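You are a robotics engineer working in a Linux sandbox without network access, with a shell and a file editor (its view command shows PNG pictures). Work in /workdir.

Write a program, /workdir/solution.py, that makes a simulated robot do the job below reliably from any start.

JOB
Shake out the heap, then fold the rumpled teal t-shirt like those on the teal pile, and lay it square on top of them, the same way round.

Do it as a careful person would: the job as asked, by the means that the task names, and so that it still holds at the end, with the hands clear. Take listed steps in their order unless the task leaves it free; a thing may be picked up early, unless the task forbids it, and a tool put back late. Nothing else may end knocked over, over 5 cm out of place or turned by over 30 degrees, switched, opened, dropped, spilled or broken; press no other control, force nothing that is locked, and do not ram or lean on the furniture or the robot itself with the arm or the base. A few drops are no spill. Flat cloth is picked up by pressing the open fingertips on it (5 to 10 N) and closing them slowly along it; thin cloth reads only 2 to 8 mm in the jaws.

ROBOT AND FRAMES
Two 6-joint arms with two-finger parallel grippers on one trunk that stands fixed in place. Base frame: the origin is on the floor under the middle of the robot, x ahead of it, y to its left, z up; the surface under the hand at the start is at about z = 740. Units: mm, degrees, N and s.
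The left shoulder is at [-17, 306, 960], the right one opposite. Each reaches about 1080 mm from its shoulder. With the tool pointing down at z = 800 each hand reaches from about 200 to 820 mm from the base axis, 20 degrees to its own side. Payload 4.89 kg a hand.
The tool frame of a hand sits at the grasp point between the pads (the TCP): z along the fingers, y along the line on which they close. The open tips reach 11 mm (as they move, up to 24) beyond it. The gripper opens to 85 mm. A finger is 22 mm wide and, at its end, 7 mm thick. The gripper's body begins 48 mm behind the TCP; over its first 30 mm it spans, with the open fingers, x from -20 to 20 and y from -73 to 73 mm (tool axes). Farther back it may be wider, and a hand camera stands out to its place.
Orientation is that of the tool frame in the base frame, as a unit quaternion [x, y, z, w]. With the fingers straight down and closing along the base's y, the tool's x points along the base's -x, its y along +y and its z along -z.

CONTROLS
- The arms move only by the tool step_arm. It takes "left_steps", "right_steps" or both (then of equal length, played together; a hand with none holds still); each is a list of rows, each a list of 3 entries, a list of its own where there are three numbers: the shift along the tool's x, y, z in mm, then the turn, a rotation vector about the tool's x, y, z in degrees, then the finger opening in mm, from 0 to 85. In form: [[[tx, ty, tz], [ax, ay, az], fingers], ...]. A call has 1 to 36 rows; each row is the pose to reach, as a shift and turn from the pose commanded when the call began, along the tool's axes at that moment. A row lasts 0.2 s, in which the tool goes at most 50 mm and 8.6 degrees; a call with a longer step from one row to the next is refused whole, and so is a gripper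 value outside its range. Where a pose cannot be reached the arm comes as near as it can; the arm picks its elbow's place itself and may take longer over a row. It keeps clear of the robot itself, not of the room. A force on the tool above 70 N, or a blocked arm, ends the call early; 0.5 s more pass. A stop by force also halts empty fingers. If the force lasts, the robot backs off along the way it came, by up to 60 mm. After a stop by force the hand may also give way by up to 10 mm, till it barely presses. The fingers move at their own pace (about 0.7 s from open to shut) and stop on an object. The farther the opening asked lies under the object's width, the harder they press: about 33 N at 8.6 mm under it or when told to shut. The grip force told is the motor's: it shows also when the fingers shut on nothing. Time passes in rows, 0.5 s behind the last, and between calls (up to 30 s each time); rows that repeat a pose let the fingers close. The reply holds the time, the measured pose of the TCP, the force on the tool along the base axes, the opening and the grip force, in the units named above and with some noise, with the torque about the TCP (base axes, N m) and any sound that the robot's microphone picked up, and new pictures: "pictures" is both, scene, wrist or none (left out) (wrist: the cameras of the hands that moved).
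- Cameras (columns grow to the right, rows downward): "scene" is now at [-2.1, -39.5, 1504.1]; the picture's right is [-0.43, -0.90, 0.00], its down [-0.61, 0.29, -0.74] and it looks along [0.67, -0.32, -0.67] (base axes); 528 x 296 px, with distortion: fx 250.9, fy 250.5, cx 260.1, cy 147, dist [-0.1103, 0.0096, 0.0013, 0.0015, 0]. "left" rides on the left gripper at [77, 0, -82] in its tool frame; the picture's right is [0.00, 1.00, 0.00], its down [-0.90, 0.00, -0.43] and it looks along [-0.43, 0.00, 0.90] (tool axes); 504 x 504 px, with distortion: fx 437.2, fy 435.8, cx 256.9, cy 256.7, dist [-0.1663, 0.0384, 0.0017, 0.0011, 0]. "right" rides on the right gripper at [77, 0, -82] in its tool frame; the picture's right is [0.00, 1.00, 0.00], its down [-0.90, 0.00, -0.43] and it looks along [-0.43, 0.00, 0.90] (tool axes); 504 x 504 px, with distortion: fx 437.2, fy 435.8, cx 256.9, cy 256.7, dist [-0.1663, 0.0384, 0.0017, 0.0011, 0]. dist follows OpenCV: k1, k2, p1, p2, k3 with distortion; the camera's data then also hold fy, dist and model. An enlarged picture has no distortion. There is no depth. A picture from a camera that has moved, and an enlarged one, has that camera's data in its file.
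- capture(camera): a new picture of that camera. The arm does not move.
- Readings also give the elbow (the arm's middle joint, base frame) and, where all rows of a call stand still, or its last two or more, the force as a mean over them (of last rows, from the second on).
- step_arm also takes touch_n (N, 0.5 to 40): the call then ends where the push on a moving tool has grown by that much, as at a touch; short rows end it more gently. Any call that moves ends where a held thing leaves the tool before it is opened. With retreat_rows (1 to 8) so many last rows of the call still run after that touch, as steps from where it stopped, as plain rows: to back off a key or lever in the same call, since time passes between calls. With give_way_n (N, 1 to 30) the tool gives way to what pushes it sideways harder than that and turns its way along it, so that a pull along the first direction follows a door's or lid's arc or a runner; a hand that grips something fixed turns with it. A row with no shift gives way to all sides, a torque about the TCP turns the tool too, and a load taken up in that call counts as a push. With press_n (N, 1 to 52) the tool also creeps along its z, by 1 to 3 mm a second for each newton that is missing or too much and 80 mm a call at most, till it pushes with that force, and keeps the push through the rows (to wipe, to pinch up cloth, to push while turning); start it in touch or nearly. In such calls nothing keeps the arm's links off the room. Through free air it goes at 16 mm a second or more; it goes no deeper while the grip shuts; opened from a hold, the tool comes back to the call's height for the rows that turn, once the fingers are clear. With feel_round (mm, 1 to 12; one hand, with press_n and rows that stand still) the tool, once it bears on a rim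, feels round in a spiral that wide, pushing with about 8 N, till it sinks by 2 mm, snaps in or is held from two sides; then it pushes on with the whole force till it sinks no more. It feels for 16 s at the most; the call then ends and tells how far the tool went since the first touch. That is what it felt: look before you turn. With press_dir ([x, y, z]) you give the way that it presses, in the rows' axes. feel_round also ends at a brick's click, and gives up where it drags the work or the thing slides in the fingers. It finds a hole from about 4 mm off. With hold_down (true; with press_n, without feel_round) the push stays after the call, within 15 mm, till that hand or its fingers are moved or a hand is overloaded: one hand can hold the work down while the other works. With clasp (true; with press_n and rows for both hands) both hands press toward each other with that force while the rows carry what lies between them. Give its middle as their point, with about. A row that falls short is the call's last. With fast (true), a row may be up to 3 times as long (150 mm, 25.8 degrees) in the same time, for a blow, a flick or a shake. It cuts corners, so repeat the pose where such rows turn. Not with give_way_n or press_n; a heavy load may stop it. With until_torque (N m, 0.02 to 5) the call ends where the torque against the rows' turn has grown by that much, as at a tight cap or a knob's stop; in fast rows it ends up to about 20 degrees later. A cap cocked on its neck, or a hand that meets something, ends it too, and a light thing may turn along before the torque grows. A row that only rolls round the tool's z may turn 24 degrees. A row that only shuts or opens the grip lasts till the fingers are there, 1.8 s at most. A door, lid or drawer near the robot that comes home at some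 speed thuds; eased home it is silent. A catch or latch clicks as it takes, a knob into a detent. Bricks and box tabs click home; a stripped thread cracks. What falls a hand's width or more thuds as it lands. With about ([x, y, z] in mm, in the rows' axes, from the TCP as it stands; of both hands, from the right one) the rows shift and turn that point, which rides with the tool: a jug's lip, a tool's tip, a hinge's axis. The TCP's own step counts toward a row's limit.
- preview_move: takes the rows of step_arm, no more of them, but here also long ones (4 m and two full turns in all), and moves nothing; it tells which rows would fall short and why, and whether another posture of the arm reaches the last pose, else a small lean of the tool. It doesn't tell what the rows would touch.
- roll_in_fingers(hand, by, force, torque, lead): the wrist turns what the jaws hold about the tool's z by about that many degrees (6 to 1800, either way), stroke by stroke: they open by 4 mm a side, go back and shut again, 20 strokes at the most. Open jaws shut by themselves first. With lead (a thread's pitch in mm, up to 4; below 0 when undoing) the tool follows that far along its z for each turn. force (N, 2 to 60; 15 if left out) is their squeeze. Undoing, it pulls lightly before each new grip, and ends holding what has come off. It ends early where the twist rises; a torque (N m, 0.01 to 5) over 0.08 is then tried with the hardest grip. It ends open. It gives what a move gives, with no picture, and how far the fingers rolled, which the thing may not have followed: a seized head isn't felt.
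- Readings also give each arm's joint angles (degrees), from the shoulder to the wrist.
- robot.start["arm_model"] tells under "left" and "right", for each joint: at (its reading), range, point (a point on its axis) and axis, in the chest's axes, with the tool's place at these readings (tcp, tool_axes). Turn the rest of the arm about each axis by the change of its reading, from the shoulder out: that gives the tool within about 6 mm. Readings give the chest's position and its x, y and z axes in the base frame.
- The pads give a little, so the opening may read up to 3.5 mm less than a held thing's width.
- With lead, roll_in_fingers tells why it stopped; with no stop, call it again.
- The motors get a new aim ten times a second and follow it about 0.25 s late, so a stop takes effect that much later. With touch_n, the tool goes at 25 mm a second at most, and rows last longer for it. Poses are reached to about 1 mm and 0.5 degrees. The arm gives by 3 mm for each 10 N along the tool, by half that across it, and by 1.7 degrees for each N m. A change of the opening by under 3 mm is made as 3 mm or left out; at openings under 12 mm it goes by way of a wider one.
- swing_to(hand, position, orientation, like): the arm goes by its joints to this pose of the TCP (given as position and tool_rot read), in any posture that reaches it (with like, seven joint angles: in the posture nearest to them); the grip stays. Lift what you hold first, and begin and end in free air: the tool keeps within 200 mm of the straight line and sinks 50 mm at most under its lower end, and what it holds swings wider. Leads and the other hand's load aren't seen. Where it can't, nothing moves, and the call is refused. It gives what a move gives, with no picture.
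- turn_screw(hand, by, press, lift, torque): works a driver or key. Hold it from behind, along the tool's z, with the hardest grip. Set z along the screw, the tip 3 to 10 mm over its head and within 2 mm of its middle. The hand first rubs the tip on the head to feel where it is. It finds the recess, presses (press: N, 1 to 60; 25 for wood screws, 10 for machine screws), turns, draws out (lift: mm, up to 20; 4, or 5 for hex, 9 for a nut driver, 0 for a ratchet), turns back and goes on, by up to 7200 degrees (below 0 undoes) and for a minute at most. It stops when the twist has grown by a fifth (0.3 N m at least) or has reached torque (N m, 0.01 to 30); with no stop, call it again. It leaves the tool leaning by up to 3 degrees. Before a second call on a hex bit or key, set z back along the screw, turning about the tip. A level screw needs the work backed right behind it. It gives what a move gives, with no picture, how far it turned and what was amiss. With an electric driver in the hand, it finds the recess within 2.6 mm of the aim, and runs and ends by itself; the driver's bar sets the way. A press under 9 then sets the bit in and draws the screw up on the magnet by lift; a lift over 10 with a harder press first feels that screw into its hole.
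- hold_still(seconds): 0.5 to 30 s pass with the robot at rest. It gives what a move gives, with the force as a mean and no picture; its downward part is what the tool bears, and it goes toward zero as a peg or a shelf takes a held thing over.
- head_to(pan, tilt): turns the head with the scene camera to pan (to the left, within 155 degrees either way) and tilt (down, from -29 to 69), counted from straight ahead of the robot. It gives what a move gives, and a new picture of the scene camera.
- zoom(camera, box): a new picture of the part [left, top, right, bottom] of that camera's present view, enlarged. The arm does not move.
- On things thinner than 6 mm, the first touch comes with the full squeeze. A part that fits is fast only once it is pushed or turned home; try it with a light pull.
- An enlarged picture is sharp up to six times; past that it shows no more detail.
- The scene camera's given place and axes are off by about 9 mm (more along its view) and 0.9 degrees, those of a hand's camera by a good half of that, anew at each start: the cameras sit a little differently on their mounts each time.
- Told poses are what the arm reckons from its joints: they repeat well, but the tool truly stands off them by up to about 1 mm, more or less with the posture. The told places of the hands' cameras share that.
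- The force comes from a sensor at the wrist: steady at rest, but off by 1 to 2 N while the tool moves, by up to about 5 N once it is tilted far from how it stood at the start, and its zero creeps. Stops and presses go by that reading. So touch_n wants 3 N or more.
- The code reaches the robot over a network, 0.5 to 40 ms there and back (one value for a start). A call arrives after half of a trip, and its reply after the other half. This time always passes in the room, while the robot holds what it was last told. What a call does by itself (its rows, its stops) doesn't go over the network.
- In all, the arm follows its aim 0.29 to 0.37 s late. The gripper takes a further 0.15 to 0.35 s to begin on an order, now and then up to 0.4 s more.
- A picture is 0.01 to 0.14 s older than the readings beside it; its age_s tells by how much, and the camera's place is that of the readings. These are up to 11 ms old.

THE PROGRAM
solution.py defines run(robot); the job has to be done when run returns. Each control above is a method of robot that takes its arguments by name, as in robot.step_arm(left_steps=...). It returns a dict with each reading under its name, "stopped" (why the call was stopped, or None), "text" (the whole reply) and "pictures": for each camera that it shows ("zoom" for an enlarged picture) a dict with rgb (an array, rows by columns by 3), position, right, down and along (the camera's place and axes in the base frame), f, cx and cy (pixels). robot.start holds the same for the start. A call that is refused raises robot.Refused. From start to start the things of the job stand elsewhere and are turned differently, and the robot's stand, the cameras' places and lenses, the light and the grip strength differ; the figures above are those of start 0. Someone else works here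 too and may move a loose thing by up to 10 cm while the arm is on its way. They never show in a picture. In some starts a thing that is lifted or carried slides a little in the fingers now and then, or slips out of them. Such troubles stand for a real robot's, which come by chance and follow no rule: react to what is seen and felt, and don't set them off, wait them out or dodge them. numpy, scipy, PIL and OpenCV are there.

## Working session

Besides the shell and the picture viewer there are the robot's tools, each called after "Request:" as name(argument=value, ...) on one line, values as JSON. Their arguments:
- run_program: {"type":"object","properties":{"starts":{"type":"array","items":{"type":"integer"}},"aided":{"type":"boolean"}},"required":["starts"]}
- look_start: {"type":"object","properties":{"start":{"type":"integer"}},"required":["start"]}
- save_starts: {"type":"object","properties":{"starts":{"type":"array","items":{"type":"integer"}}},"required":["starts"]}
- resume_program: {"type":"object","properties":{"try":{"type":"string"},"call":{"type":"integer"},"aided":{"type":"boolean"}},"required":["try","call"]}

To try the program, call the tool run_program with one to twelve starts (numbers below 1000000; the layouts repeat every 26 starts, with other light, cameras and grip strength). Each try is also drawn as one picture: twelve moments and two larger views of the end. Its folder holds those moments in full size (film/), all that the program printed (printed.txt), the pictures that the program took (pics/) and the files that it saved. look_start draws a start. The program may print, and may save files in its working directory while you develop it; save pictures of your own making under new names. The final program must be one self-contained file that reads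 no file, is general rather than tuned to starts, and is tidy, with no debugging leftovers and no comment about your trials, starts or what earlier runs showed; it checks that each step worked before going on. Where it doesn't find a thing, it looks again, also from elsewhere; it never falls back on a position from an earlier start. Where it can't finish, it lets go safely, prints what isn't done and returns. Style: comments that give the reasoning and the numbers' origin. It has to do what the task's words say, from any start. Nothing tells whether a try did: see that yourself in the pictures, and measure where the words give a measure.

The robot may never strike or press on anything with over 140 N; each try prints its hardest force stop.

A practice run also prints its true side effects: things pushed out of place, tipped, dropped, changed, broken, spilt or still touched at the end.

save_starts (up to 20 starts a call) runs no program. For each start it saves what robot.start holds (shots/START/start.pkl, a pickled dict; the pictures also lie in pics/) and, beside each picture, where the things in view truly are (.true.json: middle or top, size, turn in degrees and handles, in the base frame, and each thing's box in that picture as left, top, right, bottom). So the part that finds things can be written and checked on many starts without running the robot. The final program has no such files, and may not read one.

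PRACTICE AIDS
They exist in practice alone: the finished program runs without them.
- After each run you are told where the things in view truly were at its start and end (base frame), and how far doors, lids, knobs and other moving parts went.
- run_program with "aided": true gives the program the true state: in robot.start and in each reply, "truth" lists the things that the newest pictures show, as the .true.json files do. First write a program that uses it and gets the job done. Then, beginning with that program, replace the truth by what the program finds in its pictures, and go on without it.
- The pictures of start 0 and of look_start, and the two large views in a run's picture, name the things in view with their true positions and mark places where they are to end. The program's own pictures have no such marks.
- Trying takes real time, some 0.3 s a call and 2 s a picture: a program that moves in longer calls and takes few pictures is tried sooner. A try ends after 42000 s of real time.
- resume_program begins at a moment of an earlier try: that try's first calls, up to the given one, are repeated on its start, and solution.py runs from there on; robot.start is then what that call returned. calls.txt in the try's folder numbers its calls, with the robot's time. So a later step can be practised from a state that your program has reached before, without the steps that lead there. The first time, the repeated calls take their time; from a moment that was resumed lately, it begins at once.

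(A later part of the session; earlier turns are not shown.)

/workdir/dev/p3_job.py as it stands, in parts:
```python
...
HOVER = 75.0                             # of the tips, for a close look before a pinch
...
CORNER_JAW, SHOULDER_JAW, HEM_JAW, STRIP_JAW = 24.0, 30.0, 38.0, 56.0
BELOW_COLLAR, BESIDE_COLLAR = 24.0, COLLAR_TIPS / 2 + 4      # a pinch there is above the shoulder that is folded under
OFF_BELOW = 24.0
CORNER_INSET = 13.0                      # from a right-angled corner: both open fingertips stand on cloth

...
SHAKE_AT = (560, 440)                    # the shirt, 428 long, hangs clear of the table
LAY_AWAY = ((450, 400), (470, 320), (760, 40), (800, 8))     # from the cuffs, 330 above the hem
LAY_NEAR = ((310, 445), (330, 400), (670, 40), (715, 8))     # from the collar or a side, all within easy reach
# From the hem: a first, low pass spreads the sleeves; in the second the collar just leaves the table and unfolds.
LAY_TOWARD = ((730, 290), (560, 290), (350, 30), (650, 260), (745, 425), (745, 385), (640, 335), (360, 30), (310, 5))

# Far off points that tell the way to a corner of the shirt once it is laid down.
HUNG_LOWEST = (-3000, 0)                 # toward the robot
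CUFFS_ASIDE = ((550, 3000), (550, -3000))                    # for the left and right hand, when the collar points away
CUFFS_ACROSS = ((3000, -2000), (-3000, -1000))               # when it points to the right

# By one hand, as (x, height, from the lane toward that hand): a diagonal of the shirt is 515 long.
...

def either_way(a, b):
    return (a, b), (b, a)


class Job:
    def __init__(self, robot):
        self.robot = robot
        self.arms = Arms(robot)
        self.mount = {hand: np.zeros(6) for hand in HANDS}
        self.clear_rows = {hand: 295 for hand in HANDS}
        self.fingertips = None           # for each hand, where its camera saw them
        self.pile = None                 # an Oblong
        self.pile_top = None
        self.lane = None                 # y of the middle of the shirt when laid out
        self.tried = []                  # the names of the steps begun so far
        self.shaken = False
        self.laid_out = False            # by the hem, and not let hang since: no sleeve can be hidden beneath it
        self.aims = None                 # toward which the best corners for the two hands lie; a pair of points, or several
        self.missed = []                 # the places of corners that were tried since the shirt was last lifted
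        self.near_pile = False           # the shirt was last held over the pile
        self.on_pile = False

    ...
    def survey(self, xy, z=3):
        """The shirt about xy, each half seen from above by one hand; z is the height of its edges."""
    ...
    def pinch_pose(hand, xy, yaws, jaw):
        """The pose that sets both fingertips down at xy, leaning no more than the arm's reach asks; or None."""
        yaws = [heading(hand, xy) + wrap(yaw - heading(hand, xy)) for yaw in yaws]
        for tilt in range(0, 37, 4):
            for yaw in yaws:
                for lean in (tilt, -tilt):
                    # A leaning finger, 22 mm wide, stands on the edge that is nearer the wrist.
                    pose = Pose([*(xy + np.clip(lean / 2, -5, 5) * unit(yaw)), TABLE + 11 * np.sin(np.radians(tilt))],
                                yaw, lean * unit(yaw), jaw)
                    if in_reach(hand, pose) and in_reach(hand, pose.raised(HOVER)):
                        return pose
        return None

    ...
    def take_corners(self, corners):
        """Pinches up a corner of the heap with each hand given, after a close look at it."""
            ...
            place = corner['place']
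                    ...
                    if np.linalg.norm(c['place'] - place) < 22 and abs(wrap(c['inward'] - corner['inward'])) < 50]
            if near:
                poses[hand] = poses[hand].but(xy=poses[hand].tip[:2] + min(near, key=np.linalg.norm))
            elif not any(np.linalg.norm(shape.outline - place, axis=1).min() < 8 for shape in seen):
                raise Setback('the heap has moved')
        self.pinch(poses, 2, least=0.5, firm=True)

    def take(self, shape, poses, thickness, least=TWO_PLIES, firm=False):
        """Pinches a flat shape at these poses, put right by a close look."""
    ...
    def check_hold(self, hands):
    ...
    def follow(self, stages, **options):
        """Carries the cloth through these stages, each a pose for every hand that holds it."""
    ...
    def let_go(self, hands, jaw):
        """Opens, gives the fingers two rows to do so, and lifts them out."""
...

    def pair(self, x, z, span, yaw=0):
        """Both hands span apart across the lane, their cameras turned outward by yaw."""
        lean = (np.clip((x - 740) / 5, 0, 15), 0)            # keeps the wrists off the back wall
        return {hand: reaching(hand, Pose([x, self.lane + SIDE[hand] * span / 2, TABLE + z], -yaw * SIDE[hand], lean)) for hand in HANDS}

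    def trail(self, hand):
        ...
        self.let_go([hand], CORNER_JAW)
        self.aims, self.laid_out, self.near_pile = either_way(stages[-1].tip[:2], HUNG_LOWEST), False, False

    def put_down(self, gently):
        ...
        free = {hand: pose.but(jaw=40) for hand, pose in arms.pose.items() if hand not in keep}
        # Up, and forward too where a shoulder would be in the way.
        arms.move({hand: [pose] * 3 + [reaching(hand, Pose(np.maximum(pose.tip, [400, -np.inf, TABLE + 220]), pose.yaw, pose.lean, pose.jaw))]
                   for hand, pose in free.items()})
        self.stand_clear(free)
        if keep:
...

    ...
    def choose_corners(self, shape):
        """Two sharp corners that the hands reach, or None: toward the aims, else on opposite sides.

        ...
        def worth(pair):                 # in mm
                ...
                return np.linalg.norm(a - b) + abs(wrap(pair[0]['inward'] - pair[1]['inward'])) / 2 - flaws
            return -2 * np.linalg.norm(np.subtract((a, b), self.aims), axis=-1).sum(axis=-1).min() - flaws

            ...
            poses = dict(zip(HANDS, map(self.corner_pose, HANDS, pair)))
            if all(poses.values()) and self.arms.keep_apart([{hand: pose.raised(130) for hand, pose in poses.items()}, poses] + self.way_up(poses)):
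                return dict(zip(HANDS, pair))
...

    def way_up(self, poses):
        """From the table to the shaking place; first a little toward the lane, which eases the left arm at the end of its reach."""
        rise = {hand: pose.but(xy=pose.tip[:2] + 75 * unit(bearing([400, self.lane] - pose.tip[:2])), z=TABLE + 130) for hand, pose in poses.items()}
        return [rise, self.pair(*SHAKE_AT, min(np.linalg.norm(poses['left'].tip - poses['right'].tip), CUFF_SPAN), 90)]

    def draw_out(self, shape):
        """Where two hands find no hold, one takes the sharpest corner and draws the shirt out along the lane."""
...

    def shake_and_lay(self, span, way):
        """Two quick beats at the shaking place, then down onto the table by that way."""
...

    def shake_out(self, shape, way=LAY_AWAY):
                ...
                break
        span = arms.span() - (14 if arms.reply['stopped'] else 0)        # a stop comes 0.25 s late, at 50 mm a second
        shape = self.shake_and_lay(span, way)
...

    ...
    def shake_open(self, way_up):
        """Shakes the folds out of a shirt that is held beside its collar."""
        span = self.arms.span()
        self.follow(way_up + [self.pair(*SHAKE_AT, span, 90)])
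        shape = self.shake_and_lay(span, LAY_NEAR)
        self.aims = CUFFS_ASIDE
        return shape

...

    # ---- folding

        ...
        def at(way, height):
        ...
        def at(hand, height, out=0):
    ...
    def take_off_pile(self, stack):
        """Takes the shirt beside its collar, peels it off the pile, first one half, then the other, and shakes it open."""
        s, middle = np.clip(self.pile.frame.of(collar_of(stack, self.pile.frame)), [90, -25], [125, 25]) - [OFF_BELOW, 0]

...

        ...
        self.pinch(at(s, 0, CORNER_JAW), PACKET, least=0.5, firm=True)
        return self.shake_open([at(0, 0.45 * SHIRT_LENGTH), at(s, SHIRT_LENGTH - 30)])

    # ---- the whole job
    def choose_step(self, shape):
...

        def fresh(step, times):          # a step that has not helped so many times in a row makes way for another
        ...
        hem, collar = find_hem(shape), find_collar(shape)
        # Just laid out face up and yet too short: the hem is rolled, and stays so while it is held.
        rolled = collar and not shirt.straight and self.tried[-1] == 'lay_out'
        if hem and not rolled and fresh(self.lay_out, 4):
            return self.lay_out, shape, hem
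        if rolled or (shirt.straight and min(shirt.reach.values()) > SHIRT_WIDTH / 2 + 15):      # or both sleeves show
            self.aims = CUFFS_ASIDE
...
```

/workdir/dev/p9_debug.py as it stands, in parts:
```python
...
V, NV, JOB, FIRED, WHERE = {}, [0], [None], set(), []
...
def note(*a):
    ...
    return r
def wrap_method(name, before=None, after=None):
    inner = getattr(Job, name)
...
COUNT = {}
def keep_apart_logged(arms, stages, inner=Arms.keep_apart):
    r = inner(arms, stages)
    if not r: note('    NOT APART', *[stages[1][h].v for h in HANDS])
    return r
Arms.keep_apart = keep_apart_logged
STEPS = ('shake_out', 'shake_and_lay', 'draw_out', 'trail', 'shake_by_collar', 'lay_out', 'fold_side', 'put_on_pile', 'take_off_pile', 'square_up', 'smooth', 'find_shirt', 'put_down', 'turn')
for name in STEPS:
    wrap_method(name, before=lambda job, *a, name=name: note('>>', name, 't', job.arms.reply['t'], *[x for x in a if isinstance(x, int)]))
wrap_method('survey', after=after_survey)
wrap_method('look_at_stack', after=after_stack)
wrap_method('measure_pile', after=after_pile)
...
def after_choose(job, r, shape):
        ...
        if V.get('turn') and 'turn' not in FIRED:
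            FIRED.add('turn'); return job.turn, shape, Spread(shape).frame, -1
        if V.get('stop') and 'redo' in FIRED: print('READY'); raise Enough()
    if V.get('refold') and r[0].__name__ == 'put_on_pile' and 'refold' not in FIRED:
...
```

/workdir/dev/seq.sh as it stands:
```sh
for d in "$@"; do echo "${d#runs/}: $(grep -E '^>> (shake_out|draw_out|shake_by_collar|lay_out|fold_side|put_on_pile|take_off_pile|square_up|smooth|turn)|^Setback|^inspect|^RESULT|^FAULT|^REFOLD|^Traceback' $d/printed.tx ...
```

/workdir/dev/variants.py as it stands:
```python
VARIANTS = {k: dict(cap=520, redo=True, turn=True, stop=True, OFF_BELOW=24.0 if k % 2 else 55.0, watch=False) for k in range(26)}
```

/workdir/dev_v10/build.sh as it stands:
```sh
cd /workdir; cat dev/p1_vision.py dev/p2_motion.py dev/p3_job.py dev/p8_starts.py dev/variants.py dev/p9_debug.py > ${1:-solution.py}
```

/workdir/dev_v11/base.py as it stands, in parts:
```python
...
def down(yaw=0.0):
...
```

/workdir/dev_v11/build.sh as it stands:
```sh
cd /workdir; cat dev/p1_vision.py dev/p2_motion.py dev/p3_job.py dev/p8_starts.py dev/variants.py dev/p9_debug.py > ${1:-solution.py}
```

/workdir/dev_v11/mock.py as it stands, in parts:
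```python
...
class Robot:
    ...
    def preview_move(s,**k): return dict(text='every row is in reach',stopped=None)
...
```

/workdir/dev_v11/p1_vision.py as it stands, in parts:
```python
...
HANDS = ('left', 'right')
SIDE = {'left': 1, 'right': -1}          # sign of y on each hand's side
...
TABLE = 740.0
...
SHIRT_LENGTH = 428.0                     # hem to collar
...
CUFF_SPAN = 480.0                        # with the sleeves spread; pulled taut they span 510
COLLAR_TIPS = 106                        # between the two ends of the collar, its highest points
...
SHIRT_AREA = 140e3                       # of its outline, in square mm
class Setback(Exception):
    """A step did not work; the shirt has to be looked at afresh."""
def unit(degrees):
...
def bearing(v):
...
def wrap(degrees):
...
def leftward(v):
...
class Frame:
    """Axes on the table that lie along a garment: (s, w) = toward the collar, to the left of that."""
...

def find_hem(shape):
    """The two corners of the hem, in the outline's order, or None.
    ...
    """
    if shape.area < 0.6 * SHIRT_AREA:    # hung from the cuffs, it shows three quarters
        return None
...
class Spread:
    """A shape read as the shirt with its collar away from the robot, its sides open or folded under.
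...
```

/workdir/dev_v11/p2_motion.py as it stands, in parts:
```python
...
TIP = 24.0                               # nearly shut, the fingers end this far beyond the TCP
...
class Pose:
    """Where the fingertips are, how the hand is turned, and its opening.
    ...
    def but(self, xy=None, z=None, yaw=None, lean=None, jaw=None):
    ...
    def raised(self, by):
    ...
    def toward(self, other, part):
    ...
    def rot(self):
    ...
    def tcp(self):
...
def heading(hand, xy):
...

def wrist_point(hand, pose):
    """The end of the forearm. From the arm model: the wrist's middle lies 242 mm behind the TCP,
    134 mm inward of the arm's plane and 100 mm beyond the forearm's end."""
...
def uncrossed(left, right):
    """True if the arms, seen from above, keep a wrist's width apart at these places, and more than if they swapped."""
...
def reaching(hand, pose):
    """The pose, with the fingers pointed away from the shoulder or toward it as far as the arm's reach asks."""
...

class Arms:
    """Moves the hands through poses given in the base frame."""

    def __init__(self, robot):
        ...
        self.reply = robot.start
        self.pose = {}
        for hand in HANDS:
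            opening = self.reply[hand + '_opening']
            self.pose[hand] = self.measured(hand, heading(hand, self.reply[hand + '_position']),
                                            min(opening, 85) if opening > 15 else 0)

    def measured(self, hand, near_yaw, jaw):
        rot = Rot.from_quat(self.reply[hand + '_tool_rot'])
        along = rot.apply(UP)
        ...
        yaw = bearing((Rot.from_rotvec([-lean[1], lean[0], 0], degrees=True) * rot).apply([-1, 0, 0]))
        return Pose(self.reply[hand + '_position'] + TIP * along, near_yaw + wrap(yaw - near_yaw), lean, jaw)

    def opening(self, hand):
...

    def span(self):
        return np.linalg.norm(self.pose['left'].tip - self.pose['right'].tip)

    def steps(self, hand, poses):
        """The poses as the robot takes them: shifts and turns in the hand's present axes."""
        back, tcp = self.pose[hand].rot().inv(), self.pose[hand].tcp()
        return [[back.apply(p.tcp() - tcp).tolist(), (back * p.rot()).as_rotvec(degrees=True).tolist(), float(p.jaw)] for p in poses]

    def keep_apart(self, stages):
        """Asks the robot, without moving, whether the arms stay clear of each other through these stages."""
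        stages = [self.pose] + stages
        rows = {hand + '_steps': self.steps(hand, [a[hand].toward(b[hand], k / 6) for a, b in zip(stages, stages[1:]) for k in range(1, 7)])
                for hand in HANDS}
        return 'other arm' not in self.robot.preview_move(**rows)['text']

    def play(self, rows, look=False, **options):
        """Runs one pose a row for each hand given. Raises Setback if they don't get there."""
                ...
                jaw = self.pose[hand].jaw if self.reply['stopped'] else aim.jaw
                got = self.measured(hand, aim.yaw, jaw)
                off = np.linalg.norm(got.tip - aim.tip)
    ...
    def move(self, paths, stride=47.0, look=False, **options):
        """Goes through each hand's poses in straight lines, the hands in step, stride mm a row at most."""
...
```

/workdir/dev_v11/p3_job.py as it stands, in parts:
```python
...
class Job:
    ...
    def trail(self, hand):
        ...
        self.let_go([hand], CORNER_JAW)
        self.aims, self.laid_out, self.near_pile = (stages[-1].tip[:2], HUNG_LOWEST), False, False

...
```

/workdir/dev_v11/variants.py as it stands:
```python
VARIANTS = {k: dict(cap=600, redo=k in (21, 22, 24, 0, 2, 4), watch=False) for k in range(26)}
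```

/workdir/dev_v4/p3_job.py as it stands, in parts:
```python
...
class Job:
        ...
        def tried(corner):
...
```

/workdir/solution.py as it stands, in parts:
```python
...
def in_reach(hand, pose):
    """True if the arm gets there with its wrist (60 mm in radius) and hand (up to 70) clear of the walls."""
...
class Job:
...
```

View /workdir/view/a.png

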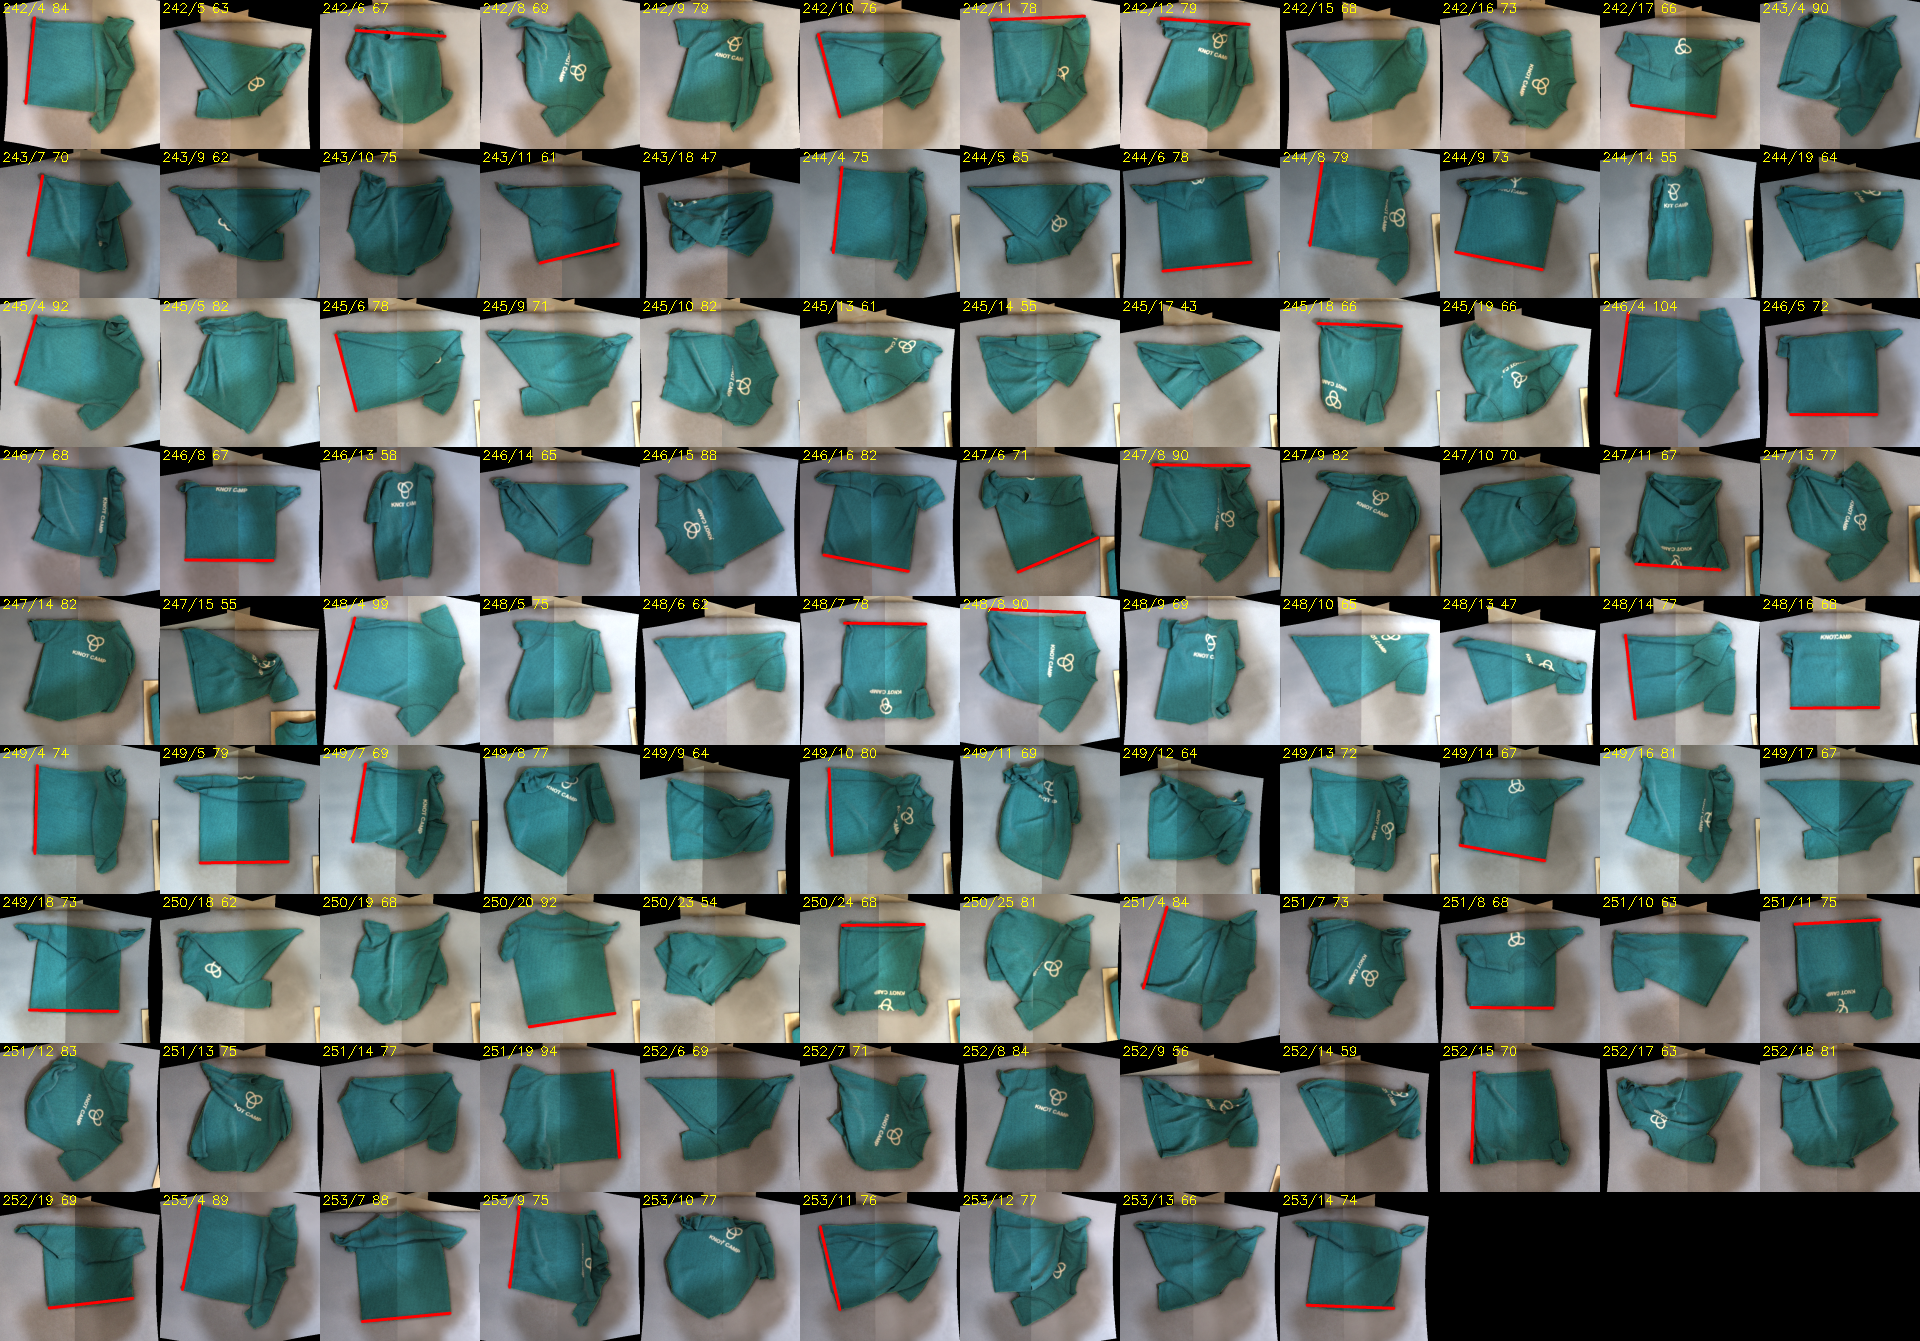

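```bash
cd /workdir && cp -r dev dev_v12 && python3 - <<'E'
import re
def sub(path, old, new):
    s=open(path).read(); assert s.count(old)==1,(path,old,s.count(old)); open(path,'w').write(s.replace(old,new))
M,J='dev/p2_motion.py','dev/p3_job.py'
sub(M,'''class Arms:
''','''def span_of(poses):
    return np.linalg.norm(poses['left'].tip - poses['right'].tip)


def wheel(start, goal):
    """Stages for both hands on which the line between them turns; on straight ways they would close in."""
    stages = []
    for part in (1 / 3, 2 / 3, 1):
        poses = {hand: start[hand].toward(goal[hand], part) for hand in HANDS}
        lack = (1 - part) * span_of(start) + part * span_of(goal) - span_of(poses)
        apart = lack / 2 * unit(bearing(poses['left'].tip - poses['right'].tip))
        stages.append({hand: reaching(hand, pose.but(xy=pose.tip[:2] + SIDE[hand] * apart)) for hand, pose in poses.items()})
    return stages


class Arms:
''')
sub(M,'''        self.pose = {}
        for hand in HANDS:
            opening = self.reply[hand + '_opening']
            self.pose[hand] = self.measured(hand, heading(hand, self.reply[hand + '_position']),
                                            min(opening, 85) if opening > 15 else 0)

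    def measured(self, hand, near_yaw, jaw):
''','''        self.pose = {hand: self.measured(hand, min(self.opening(hand), 85) if self.opening(hand) > 15 else 0) for hand in HANDS}

    def measured(self, hand, jaw):
''')
sub(M,'''        return Pose(self.reply[hand + '_position'] + TIP * along, near_yaw + wrap(yaw - near_yaw), lean, jaw)
''','''        tip = self.reply[hand + '_position'] + TIP * along
        return Pose(tip, wrist_yaw(hand, tip, yaw), lean, jaw)
''')
sub(M,'''def wrist_point(hand, pose):
''','''def wrist_yaw(hand, xy, yaw):
    """That yaw as the wrist gets to it, which turns half way round to either side of the arm's line."""
    return heading(hand, xy) + wrap(yaw - heading(hand, xy))


def wrist_point(hand, pose):
''')
sub(M,'''    def span(self):
        return np.linalg.norm(self.pose['left'].tip - self.pose['right'].tip)

''','')
sub(M,'''        return [[back.apply(p.tcp() - tcp).tolist(), (back * p.rot()).as_rotvec(degrees=True).tolist(), float(p.jaw)] for p in poses]

    def keep_apart(self, stages):
        """Asks the robot, without moving, whether the arms stay clear of each other through these stages."""
        stages = [self.pose] + stages
        rows = {hand + '_steps': self.steps(hand, [a[hand].toward(b[hand], k / 6) for a, b in zip(stages, stages[1:]) for k in range(1, 7)])
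                for hand in HANDS}
        return 'other arm' not in self.robot.preview_move(**rows)['text']
''','''        turns = np.array([(back * p.rot()).as_rotvec(degrees=True) for p in poses])
        for last, turn in zip(turns, turns[1:]):
            if np.linalg.norm(turn - last) > 180:    # past half a turn the vector flips, and would lead the other way round
                turn *= 1 - 360 / np.linalg.norm(turn)
        return [[back.apply(p.tcp() - tcp).tolist(), turn.tolist(), float(p.jaw)] for p, turn in zip(poses, turns)]

    def can_pass(self, stages):
        """Asks the robot, without moving, whether the arms get through these stages clear of each other and of their stops."""
        stages, count = [self.pose] + stages, 36 // len(stages)
        rows = {hand + '_steps': self.steps(hand, [a[hand].toward(b[hand], (k + 1) / count) for a, b in zip(stages, stages[1:]) for k in range(count)])
                for hand in HANDS}
        text = self.robot.preview_move(**rows)['text']
        return 'would meet' not in text and 'at its end' not in text
''')
sub(M,"self.measured(hand, aim.yaw, jaw)","self.measured(hand, jaw)")

s=open(J).read()
s=s.replace('self.arms.span()','span_of(self.arms.pose)').replace('arms.span()','span_of(arms.pose)').replace('keep_apart','can_pass')
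open(J,'w').write(s)
sub(J,'''BELOW_COLLAR, BESIDE_COLLAR = 24.0, COLLAR_TIPS / 2 + 4      # a pinch there is above the shoulder that is folded under
OFF_BELOW = 24.0
''','''BESIDE_COLLAR = COLLAR_TIPS / 2 + 4
ABOVE_FLAPS = 24.0                       # below the collar's tips: a pinch there misses the shoulders that are folded under
ON_CHEST = 55.0                          # likewise: on the pile, the lower half of the shirt gives a pinch its footing there
''')
sub(J,'''# From the hem: a first, low pass spreads the sleeves; in the second the collar just leaves the table and unfolds.
LAY_TOWARD = ((730, 290), (560, 290), (350, 30), (650, 260), (745, 425), (745, 385), (640, 335), (360, 30), (310, 5))
''','''# From the hem: a first, low pass spreads the sleeves; in the second the collar just leaves the table and unfolds.
LAY_TOWARD = ((730, 290), (560, 290), (350, 30), (650, 260), (745, 425), (745, 385), (640, 335), (360, 30), (310, 5))
# From the hem, a quarter turned, as (x, height, left of the lane). It ends straight before the robot, where either hand may be the far one.
LAY_ASIDE = ((450, 425, 150), (450, 370, 150), (460, 280, 110), (515, 30, -105), (520, 5, -145))
''')
sub(J,'''CUFFS_ASIDE = ((550, 3000), (550, -3000))                    # for the left and right hand, when the collar points away
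CUFFS_ACROSS = ((3000, -2000), (-3000, -1000))               # when it points to the right
''','''CUFFS = ((550, 3000), (550, -3000))      # to either side, when the collar points away
''')
sub(J,'''def either_way(a, b):
    return (a, b), (b, a)


''','')
sub(J,"# toward which the best corners for the two hands lie; a pair of points, or several","# two points toward which the best corners to take lie")
sub(J,"yaws = [heading(hand, xy) + wrap(yaw - heading(hand, xy)) for yaw in yaws]","yaws = [wrist_yaw(hand, xy, yaw) for yaw in yaws]")
sub(J,'''            if near:
                poses[hand] = poses[hand].but(xy=poses[hand].tip[:2] + min(near, key=np.linalg.norm))
            elif not any(np.linalg.norm(shape.outline - place, axis=1).min() < 8 for shape in seen):
                raise Setback('the heap has moved')
''','''            # Else the nearest edge will do: one that stands 40 mm high shifts by up to 30 from view to view.
            near = near or [step for shape in seen for step in shape.outline - place if np.linalg.norm(step) < 30]
            if not near:
                raise Setback('the heap has moved')
            poses[hand] = poses[hand].but(xy=poses[hand].tip[:2] + min(near, key=np.linalg.norm))
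''')
sub(J,'''    def pair(self, x, z, span, yaw=0):
        """Both hands span apart across the lane, their cameras turned outward by yaw."""
        lean = (np.clip((x - 740) / 5, 0, 15), 0)            # keeps the wrists off the back wall
        return {hand: reaching(hand, Pose([x, self.lane + SIDE[hand] * span / 2, TABLE + z], -yaw * SIDE[hand], lean)) for hand in HANDS}
''','''    def pair(self, x, z, span, yaw=0, left=0, turn=0):
        """Both hands span apart across the lane, their cameras turned outward by yaw; or left of it, and turned as one."""
        frame = Frame([x, self.lane + left], unit(turn))
        lean = (np.clip((x - 740) / 5, 0, 15), 0)            # keeps the wrists off the back wall
        return {hand: reaching(hand, Pose([*frame.at(0, SIDE[hand] * span / 2), TABLE + z], turn - yaw * SIDE[hand], lean)) for hand in HANDS}
''')
sub(J,"= either_way(stages[-1].tip[:2], HUNG_LOWEST), False, False","= (stages[-1].tip[:2], HUNG_LOWEST), False, False")
sub(J,'''        # Up, and forward too where a shoulder would be in the way.
        arms.move({hand: [pose] * 3 + [reaching(hand, Pose(np.maximum(pose.tip, [400, -np.inf, TABLE + 220]), pose.yaw, pose.lean, pose.jaw))]
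                   for hand, pose in free.items()})
''','''        # Up; apart too where the hands are close, and forward where a shoulder would be in the way.
        apart = np.clip(300 - span_of(arms.pose), 0, 100) / 2
        arms.move({hand: [pose] * 3 + [reaching(hand, pose.but(xy=(max(pose.tip[0], 400), pose.tip[1] + SIDE[hand] * apart), z=max(pose.tip[2], TABLE + 220)))]
                   for hand, pose in free.items()})
''')
sub(J,"return -2 * np.linalg.norm(np.subtract((a, b), self.aims), axis=-1).sum(axis=-1).min() - flaws","return -2 * np.linalg.norm(np.subtract([(a, b), (b, a)], self.aims), axis=2).sum(axis=1).min() - flaws")
sub(J,'''        """From the table to the shaking place; first a little toward the lane, which eases the left arm at the end of its reach."""
        rise = {hand: pose.but(xy=pose.tip[:2] + 75 * unit(bearing([400, self.lane] - pose.tip[:2])), z=TABLE + 130) for hand, pose in poses.items()}
        return [rise, self.pair(*SHAKE_AT, min(np.linalg.norm(poses['left'].tip - poses['right'].tip), CUFF_SPAN), 90)]
''','''        """From the table to the shaking place, the cloth slack between the hands.

        First a little toward the lane, which eases the left arm at the end of its reach.
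        """
        shift = 75 * unit(bearing([400, self.lane] - (poses['left'].tip + poses['right'].tip)[:2] / 2))
        span = min(span_of(poses), 250)  # leaves room for the wrists however they are turned
        apart = (span - span_of(poses)) / 8 * unit(bearing(poses['left'].tip - poses['right'].tip))
        rise = {hand: reaching(hand, pose.but(xy=pose.tip[:2] + shift + SIDE[hand] * apart, z=TABLE + 130)) for hand, pose in poses.items()}
        return [rise] + wheel(rise, self.pair(*SHAKE_AT, span, 90))
''')
s=open(J).read()
a=s.index('    def shake_and_lay(self'); b=s.index('    # ---- folding')
s=s[:a]+'''    def shake_and_lay(self, span, keep):
        """Two quick beats at the shaking place, then down onto the table.

        What hangs lowest is always a cuff or a hem corner. Should another shake be needed, it aims at
        that and at the corner in the hand to keep; so the corners change, and no twist builds up.
        """
        x, z = SHAKE_AT
        beats = [self.pair(x + dx, z + dz, span, 90) for dx, dz in ((0, 0), (-55, 35), (45, -35), (-55, 35), (45, -35), (0, 0), (0, 0))]
        self.arms.play({hand: [beat[hand] for beat in beats] for hand in HANDS}, fast=True)
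        self.check_hold(HANDS)
        self.shaken, self.laid_out, self.near_pile = True, False, False
        way = LAY_AWAY if span > SHIRT_LENGTH else LAY_NEAR
        self.follow([self.pair(x, z, span, 90) for x, z in way])
        self.aims = self.arms.pose[keep].tip[:2], HUNG_LOWEST
        self.let_go(HANDS, CORNER_JAW)
        return self.survey([way[-1][0] - 190, self.lane])

    def shake_out(self, shape):
        """Lifts the shirt by two corners, pulls it taut between them, shakes it and lays it down."""
        arms, corners = self.arms, self.choose_corners(shape)
        if not corners:
            return self.draw_out(shape)
        self.take_corners(corners)
        self.follow(self.way_up(arms.pose))
        for _ in range(3):               # apart till the cloth pulls; a fold that slips open can feel like that too
            self.follow([self.pair(*SHAKE_AT, CUFF_SPAN + 30, 90)], stride=10, touch_n=3)
            if not arms.reply['stopped'] or arms.reply['right_ft_force'][1] - arms.reply['left_ft_force'][1] > 3:
                break
        span = span_of(arms.pose) - (14 if arms.reply['stopped'] else 0)     # a stop comes 0.25 s late, at 50 mm a second
        return self.shake_and_lay(span, keep=min(HANDS, key=lambda hand: corners[hand]['place'][0]))     # what hung lowest before

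    def shake_by_collar(self, shape, frame):
        """Undoes a fold that has gone wrong: just beside the collar the hands hold no flap."""
        self.take(shape, {hand: self.pinch_pose(hand, frame.at(-ABOVE_FLAPS, SIDE[hand] * BESIDE_COLLAR),
                                                [bearing(frame.along) - 90 * SIDE[hand]], CORNER_JAW) for hand in HANDS}, 5, firm=True)
        span = span_of(self.arms.pose)
        self.follow([self.pair(*SHAKE_AT, span, 90)])
        shape = self.shake_and_lay(span, 'right')
        self.aims = CUFFS
        return shape

    def take_hem(self, shape, hem, facing):
        """Pinches the hem, if the hands can: for facing 1 so that the side that is up will be laid out up, for -1 the other."""
        ends = np.array([corner['place'] for corner in hem])
        frame = Frame(ends.mean(axis=0), leftward(ends[1] - ends[0]))
        w = np.linalg.norm(ends[1] - ends[0]) / 2 - 36                   # a pinch at the very corner tucks it in
        spots = {hand: frame.at(17, facing * SIDE[hand] * w) for hand in HANDS}
        poses = {hand: self.pinch_pose(hand, xy, [bearing(facing * frame.along)], HEM_JAW) for hand, xy in spots.items()}
        if not (uncrossed(*spots.values()) and all(poses.values()) and self.arms.can_pass(
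                [{hand: pose.raised(HOVER) for hand, pose in poses.items()}, poses] + wheel(poses, self.pair(*LAY_TOWARD[0], 2 * w)))):
            return False
        self.take(shape, poses, 3)
        return True

    def lay_by_hem(self, stages):
        self.follow(wheel(self.arms.pose, stages[0]) + stages[1:])
        self.let_go(HANDS, HEM_JAW)
        self.laid_out = True
        return self.survey([500, self.lane])

    def lay_out(self, shape, hem, facing):
        """Lifts the shirt by its hem and lays it down toward the robot, if the hands can with that facing."""
        if not (self.take_hem(shape, hem, facing) or self.take_hem(shape, hem, -facing)):
            return self.shake_out(shape)
        return self.lay_by_hem([self.pair(x, z, span_of(self.arms.pose)) for x, z in LAY_TOWARD])

    def turn_over(self, shape, hem):
        """For a shirt laid out face down. The arms can't cross, so they turn it by a quarter and change places."""
        if not self.take_hem(shape, hem, 1):
            return self.shake_out(shape)
        shape = self.lay_by_hem([self.pair(x, z, span_of(self.arms.pose), left=left, turn=90) for x, z, left in LAY_ASIDE])
        hem = find_hem(shape, least_area=0.4)        # the top lies in folds
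        return self.lay_out(shape, hem, -1) if hem else shape

'''+s[b:]
open(J,'w').write(s)
sub(J,"- [OFF_BELOW, 0]","- [ON_CHEST, 0]")
sub(J,'''        return self.shake_open([at(0, 0.45 * SHIRT_LENGTH), at(s, SHIRT_LENGTH - 30)])
''','''        span = span_of(self.arms.pose)
        self.follow([at(0, 0.45 * SHIRT_LENGTH), at(s, SHIRT_LENGTH - 30), self.pair(*SHAKE_AT, span, 90)])
        return self.shake_and_lay(span, 'right')
''')
sub(J,'''        # Just laid out face up and yet too short: the hem is rolled, and stays so while it is held.
        rolled = collar and not shirt.straight and self.tried[-1] == 'lay_out'
        if hem and not rolled and fresh(self.lay_out, 4):
            return self.lay_out, shape, hem
''','''        just_laid, face_up = self.tried[-1] in ('lay_out', 'turn_over') and self.laid_out, len(shape.print) > 1000
        if hem and just_laid and not face_up and shape.area > 0.8 * SHIRT_AREA and fresh(self.turn_over, 2):
            return self.turn_over, shape, hem
        # Face up and yet too short: the hem is rolled, and stays so while it is held.
        rolled = just_laid and collar and not shirt.straight
        if hem and not rolled and fresh(self.lay_out, 3):
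            return self.lay_out, shape, hem, 1 if face_up else -1
''')
sub(J,"self.aims = CUFFS_ASIDE","self.aims = CUFFS")
V='dev/p1_vision.py'
sub(V,"def find_hem(shape):","def find_hem(shape, least_area=0.6):")
sub(V,"    if shape.area < 0.6 * SHIRT_AREA:    # hung from the cuffs, it shows three quarters","    if shape.area < least_area * SHIRT_AREA:     # hung from the cuffs, it shows three quarters")
D='dev/p9_debug.py'
sub(D,'''def keep_apart_logged(arms, stages, inner=Arms.keep_apart):
    r = inner(arms, stages)
    if not r: note('    NOT APART', *[stages[1][h].v for h in HANDS])
    return r
Arms.keep_apart = keep_apart_logged
''','''def keep_apart_logged(arms, stages, inner=Arms.can_pass):
    import types
    robot, text = arms.robot, []
    def preview(**k):
        r = robot.preview_move(**k); text.append(r['text']); return r
    arms.robot = types.SimpleNamespace(preview_move=preview)
    try: r = inner(arms, stages)
    finally: arms.robot = robot
    if 'short' in text[0]: note('    PREVIEW', r, *[stages[1][h].v.round() for h in HANDS], text[0].replace('\\n', ' | '))
    return r
Arms.can_pass = keep_apart_logged
def play_logged(arms, rows, look=False, inner=Arms.play, **o):
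    try: inner(arms, rows, look, **o)
    except Setback as e:
        note('    AT', *[arms.pose[h].v.round() for h in HANDS], 'aim', *[p[-1].v.round() for p in rows.values()], arms.reply['left_joint angles'], arms.reply['right_joint angles'], arms.reply['left_ft_force'], arms.reply['right_ft_force']); raise
Arms.play = play_logged
''')
sub(D,"'put_down', 'turn')","'put_down', 'turn_over')")
sub(D,"return job.turn, shape, Spread(shape).frame, -1","return job.turn_over, shape, find_hem(shape)")
sub(D,"def wrap_method(name","def wrap_method(name")
sub(D,"wrap_method('survey', after=after_survey)","wrap_method('survey', after=after_survey)\nwrap_method('shake_and_lay', before=lambda job, span, keep: note('    span', span))")
s=open('dev/seq.sh').read().replace('s/shake_out/S/;','s/shake_out/S/; s/turn_over/T/;').replace('s/lay_out/L/','s/lay_out -?1/L/; s/lay_out/L/'); open('dev/seq.sh','w').write(s)
open('dev/variants.py','w').write("VARIANTS = {k: dict(cap=480, redo=k % 3 > 0, refold=k % 3 == 0, turn=True, stop=True, watch=False) for k in range(26)}\n")
sub(D,"if V.get('stop') and 'redo' in FIRED:","if V.get('stop') and ('redo' in FIRED or 'refold' in FIRED):")
E
sh dev/build.sh && timeout 300 python3 dev/mock.py solution.py 0 2>&1 | grep -v '^ *$' | cut -c1-170 | head -50; sh dev/final.sh /tmp/f.py && timeout 300 python3 dev/mock.py /tmp/f.py 0 7 18 2>&1 | cut -c1-170 | head -30; grep -n "heading\b" dev/p3_job.py; python3 -m pyflakes /tmp/f.py
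```

```text
layout 0 {'cap': 480, 'redo': False, 'refold': True, 'turn': True, 'stop': True, 'watch': False}
pile [ 401.3 -271.7] 5.5 190.5 233.4 top 790.9 print 3450
    piles  []
>> find_shirt t 24.8
>> shake_out t 29.0
[pinched] real 0 t 35 L z768.8 F0.0 o4.0 g30 R z767.0 F0.0 o4.0 g30
    span 510.0
 File "/workdir/solution.py", line 1250, in do
    shape = step(*arguments)
  File "/workdir/solution.py", line 1332, in outer
    r = inner(job, *a, **k)
  File "/workdir/solution.py", line 1011, in shake_out
    return self.shake_and_lay(span, keep=min(HANDS, key=lambda hand: corners[hand]['place'][0]))     # what hung lowest before
           ~~~~~~~~~~~~~~~~~~^^^^^^^^^^^^^^^^^^^^^^^^^^^^^^^^^^^^^^^^^^^^^^^^^^^^^^^^^^^^^^^^^^^
  File "/workdir/solution.py", line 1332, in outer
    r = inner(job, *a, **k)
  File "/workdir/solution.py", line 1331, in outer
    if before: before(job, *a, **k)
               ~~~~~~^^^^^^^^^^^^^^
TypeError: <lambda>() got an unexpected keyword argument 'keep'
[end] real 0 t 43 L z1204.0 F0.0 o4.0 g30 R z1204.0 F0.0 o4.0 g30
Again, since the shirt lies off the edges of the pile.
Again, since the shirt lies off the edges of the pile.
Not done: the shirt lies off the edges of the pile.
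Again, since the shirt lies off the edges of the pile.
Again, since the shirt lies off the edges of the pile.
Not done: the shirt lies off the edges of the pile.
Again, since the shirt lies off the edges of the pile.
Again, since the shirt lies off the edges of the pile.
Not done: the shirt lies off the edges of the pile.
python3.13: No module named pyflakes
```

```bash
cd /workdir && sed -i 's/before=lambda job, \*a, name=name: note/before=lambda job, *a, name=name, **k: note/' dev/p9_debug.py && sh dev/build.sh && timeout 300 python3 dev/mock.py solution.py 0 2>&1 | grep -v '^ *$' | grep -vE 'truth|piles|shift' | cut -c1-170 | head -40
cat > /tmp/r.py <<'E'
import numpy as np,importlib.util
sp=importlib.util.spec_from_file_location('sol','/workdir/solution.py'); S=importlib.util.module_from_spec(sp); sp.loader.exec_module(S)
job=S.Job.__new__(S.Job)
for lane in (100,160):
    job.lane=lane
    st=[job.pair(x,z,244,left=l,turn=90) for x,z,l in S.LAY_ASIDE]
    for s in S.wheel(job.pair(305,0,244),st[0])+st[1:]:
        print(lane,*[(s[h].v.round()[:6].tolist(),bool(S.in_reach(h,s[h]))) for h in S.HANDS])
    for span in (114,300,428):
        print(span,[all(S.in_reach(h,job.pair(x,z,span,90)[h]) for h in S.HANDS) for x,z in S.LAY_NEAR], S.wrist_point('left',job.pair(310,445,span,90)['left']).round())
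E
python3 /tmp/r.py
```

```text
layout 0 {'cap': 480, 'redo': False, 'refold': True, 'turn': True, 'stop': True, 'watch': False}
pile [ 401.3 -271.7] 5.5 190.5 233.4 top 790.9 print 3450
>> find_shirt t 24.8
>> shake_out t 29.0
[pinched] real 0 t 35 L z768.8 F0.0 o4.0 g30 R z767.0 F0.0 o4.0 g30
    span 510.0
>> shake_and_lay t 42.9
[survey 2] real 1 t 52 L z1114.0 F0.0 o24.0 g30 R z1114.0 F0.0 o24.0 g30
    spread False 290.0 [492.3 148.4] -26.0 L [133. 173. 183.  44. -81.   0.] R [113. 185. 135. 106. 151.   0.] hem True
>> lay_out t 51.9 -1
[pinched] real 1 t 57 L z768.0 F0.0 o4.0 g30 R z768.0 F0.0 o4.0 g30
[survey 3] real 1 t 73 L z1114.0 F0.0 o24.0 g30 R z1114.0 F0.0 o24.0 g30
    spread True 423.4 [283.  99.] 0.2 L [159. 159. 158. 214. 234. 152.] R [159. 159. 159. 215. 237. 155.] hem True
>> turn_over t 72.6
[pinched] real 1 t 78 L z768.0 F0.0 o4.0 g30 R z768.0 F0.0 o4.0 g30
[survey 4] real 1 t 91 L z1114.0 F0.0 o24.0 g30 R z1114.0 F0.0 o24.0 g30
    spread True 423.4 [283. 100.] 0.0 L [158. 158. 158. 213. 233. 151.] R [94. 94. 93. 93. 94. 93.] hem False
>> fold_side t 90.6 1
[pinched] real 1 t 96 L z768.0 F0.0 o4.0 g30 R z768.0 F0.0 o4.0 g30
[lifted] real 1 t 98 L z932.0 F0.0 o4.0 g30 R z932.0 F0.0 o4.0 g30
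    tips [297.5  30.5 908. ]
[survey 5] real 1 t 106 L z1114.0 F0.0 o24.0 g30 R z1114.0 F0.0 o24.0 g30
    spread True 420.3 [286.4  99.8] 0.0 L [95. 95. 95. 95. 95. 95.] R [96. 96. 95. 96. 96. 96.] hem False
REFOLD True
>> shake_by_collar t 105.9
[pinched] real 1 t 111 L z770.0 F0.0 o4.0 g30 R z770.0 F0.0 o4.0 g30
    span 109.0
>> shake_and_lay t 113.1
Setback: the shirt is not where it was laid.
>> put_down t 123.1 True
>> find_shirt t 127.3
Setback: the shirt is not in sight.
>> put_down t 128.0 True
>> find_shirt t 130.0
Setback: the shirt is not in sight.
>> put_down t 130.7 True
>> find_shirt t 132.7
Setback: the shirt is not in sight.
>> put_down t 133.4 True
>> find_shirt t 135.4
100 ([299.0, 259.0, 882.0, 30.0, 0.0, 0.0], True) ([408.0, 41.0, 882.0, 30.0, 3.0, 4.0], True)
100 ([293.0, 255.0, 1023.0, 60.0, 0.0, 0.0], True) ([511.0, 145.0, 1023.0, 60.0, 6.0, 7.0], True)
100 ([328.0, 250.0, 1165.0, 90.0, 0.0, 0.0], True) ([572.0, 250.0, 1165.0, 90.0, 9.0, 11.0], True)
100 ([328.0, 250.0, 1110.0, 90.0, 0.0, 0.0], True) ([572.0, 250.0, 1110.0, 90.0, 5.0, 6.0], True)
100 ([338.0, 210.0, 1020.0, 90.0, 0.0, 0.0], True) ([582.0, 210.0, 1020.0, 90.0, 0.0, 0.0], True)
100 ([393.0, -5.0, 770.0, 90.0, 0.0, 0.0], True) ([637.0, -5.0, 770.0, 90.0, 0.0, 0.0], True)
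100 ([398.0, -45.0, 745.0, 90.0, 0.0, 0.0], True) ([642.0, -45.0, 745.0, 90.0, 0.0, 0.0], True)
114 [True, True, True, True] [ 275.  321. 1451.]
300 [True, True, True, True] [ 229.  396. 1451.]
428 [True, True, True, True] [ 195.  436. 1451.]
160 ([299.0, 319.0, 882.0, 30.0, -1.0, 1.0], True) ([408.0, 101.0, 882.0, 30.0, 4.0, 6.0], True)
160 ([293.0, 315.0, 1023.0, 60.0, -1.0, 0.0], True) ([511.0, 205.0, 1023.0, 60.0, 8.0, 12.0], True)
160 ([328.0, 310.0, 1165.0, 90.0, 0.0, 0.0], True) ([572.0, 310.0, 1165.0, 90.0, 13.0, 18.0], True)
160 ([328.0, 310.0, 1110.0, 90.0, 0.0, 0.0], True) ([572.0, 310.0, 1110.0, 90.0, 10.0, 15.0], True)
160 ([338.0, 270.0, 1020.0, 90.0, 0.0, 0.0], True) ([582.0, 270.0, 1020.0, 90.0, 2.0, 3.0], True)
160 ([393.0, 55.0, 770.0, 90.0, 0.0, 0.0], True) ([637.0, 55.0, 770.0, 90.0, 0.0, 0.0], True)
160 ([398.0, 15.0, 745.0, 90.0, 0.0, 0.0], True) ([642.0, 15.0, 745.0, 90.0, 0.0, 0.0], True)
114 [True, True, True, True] [ 247.  372. 1451.]
300 [True, True, True, True] [ 197.  434. 1451.]
428 [True, True, True, True] [ 179.  464. 1454.]
```

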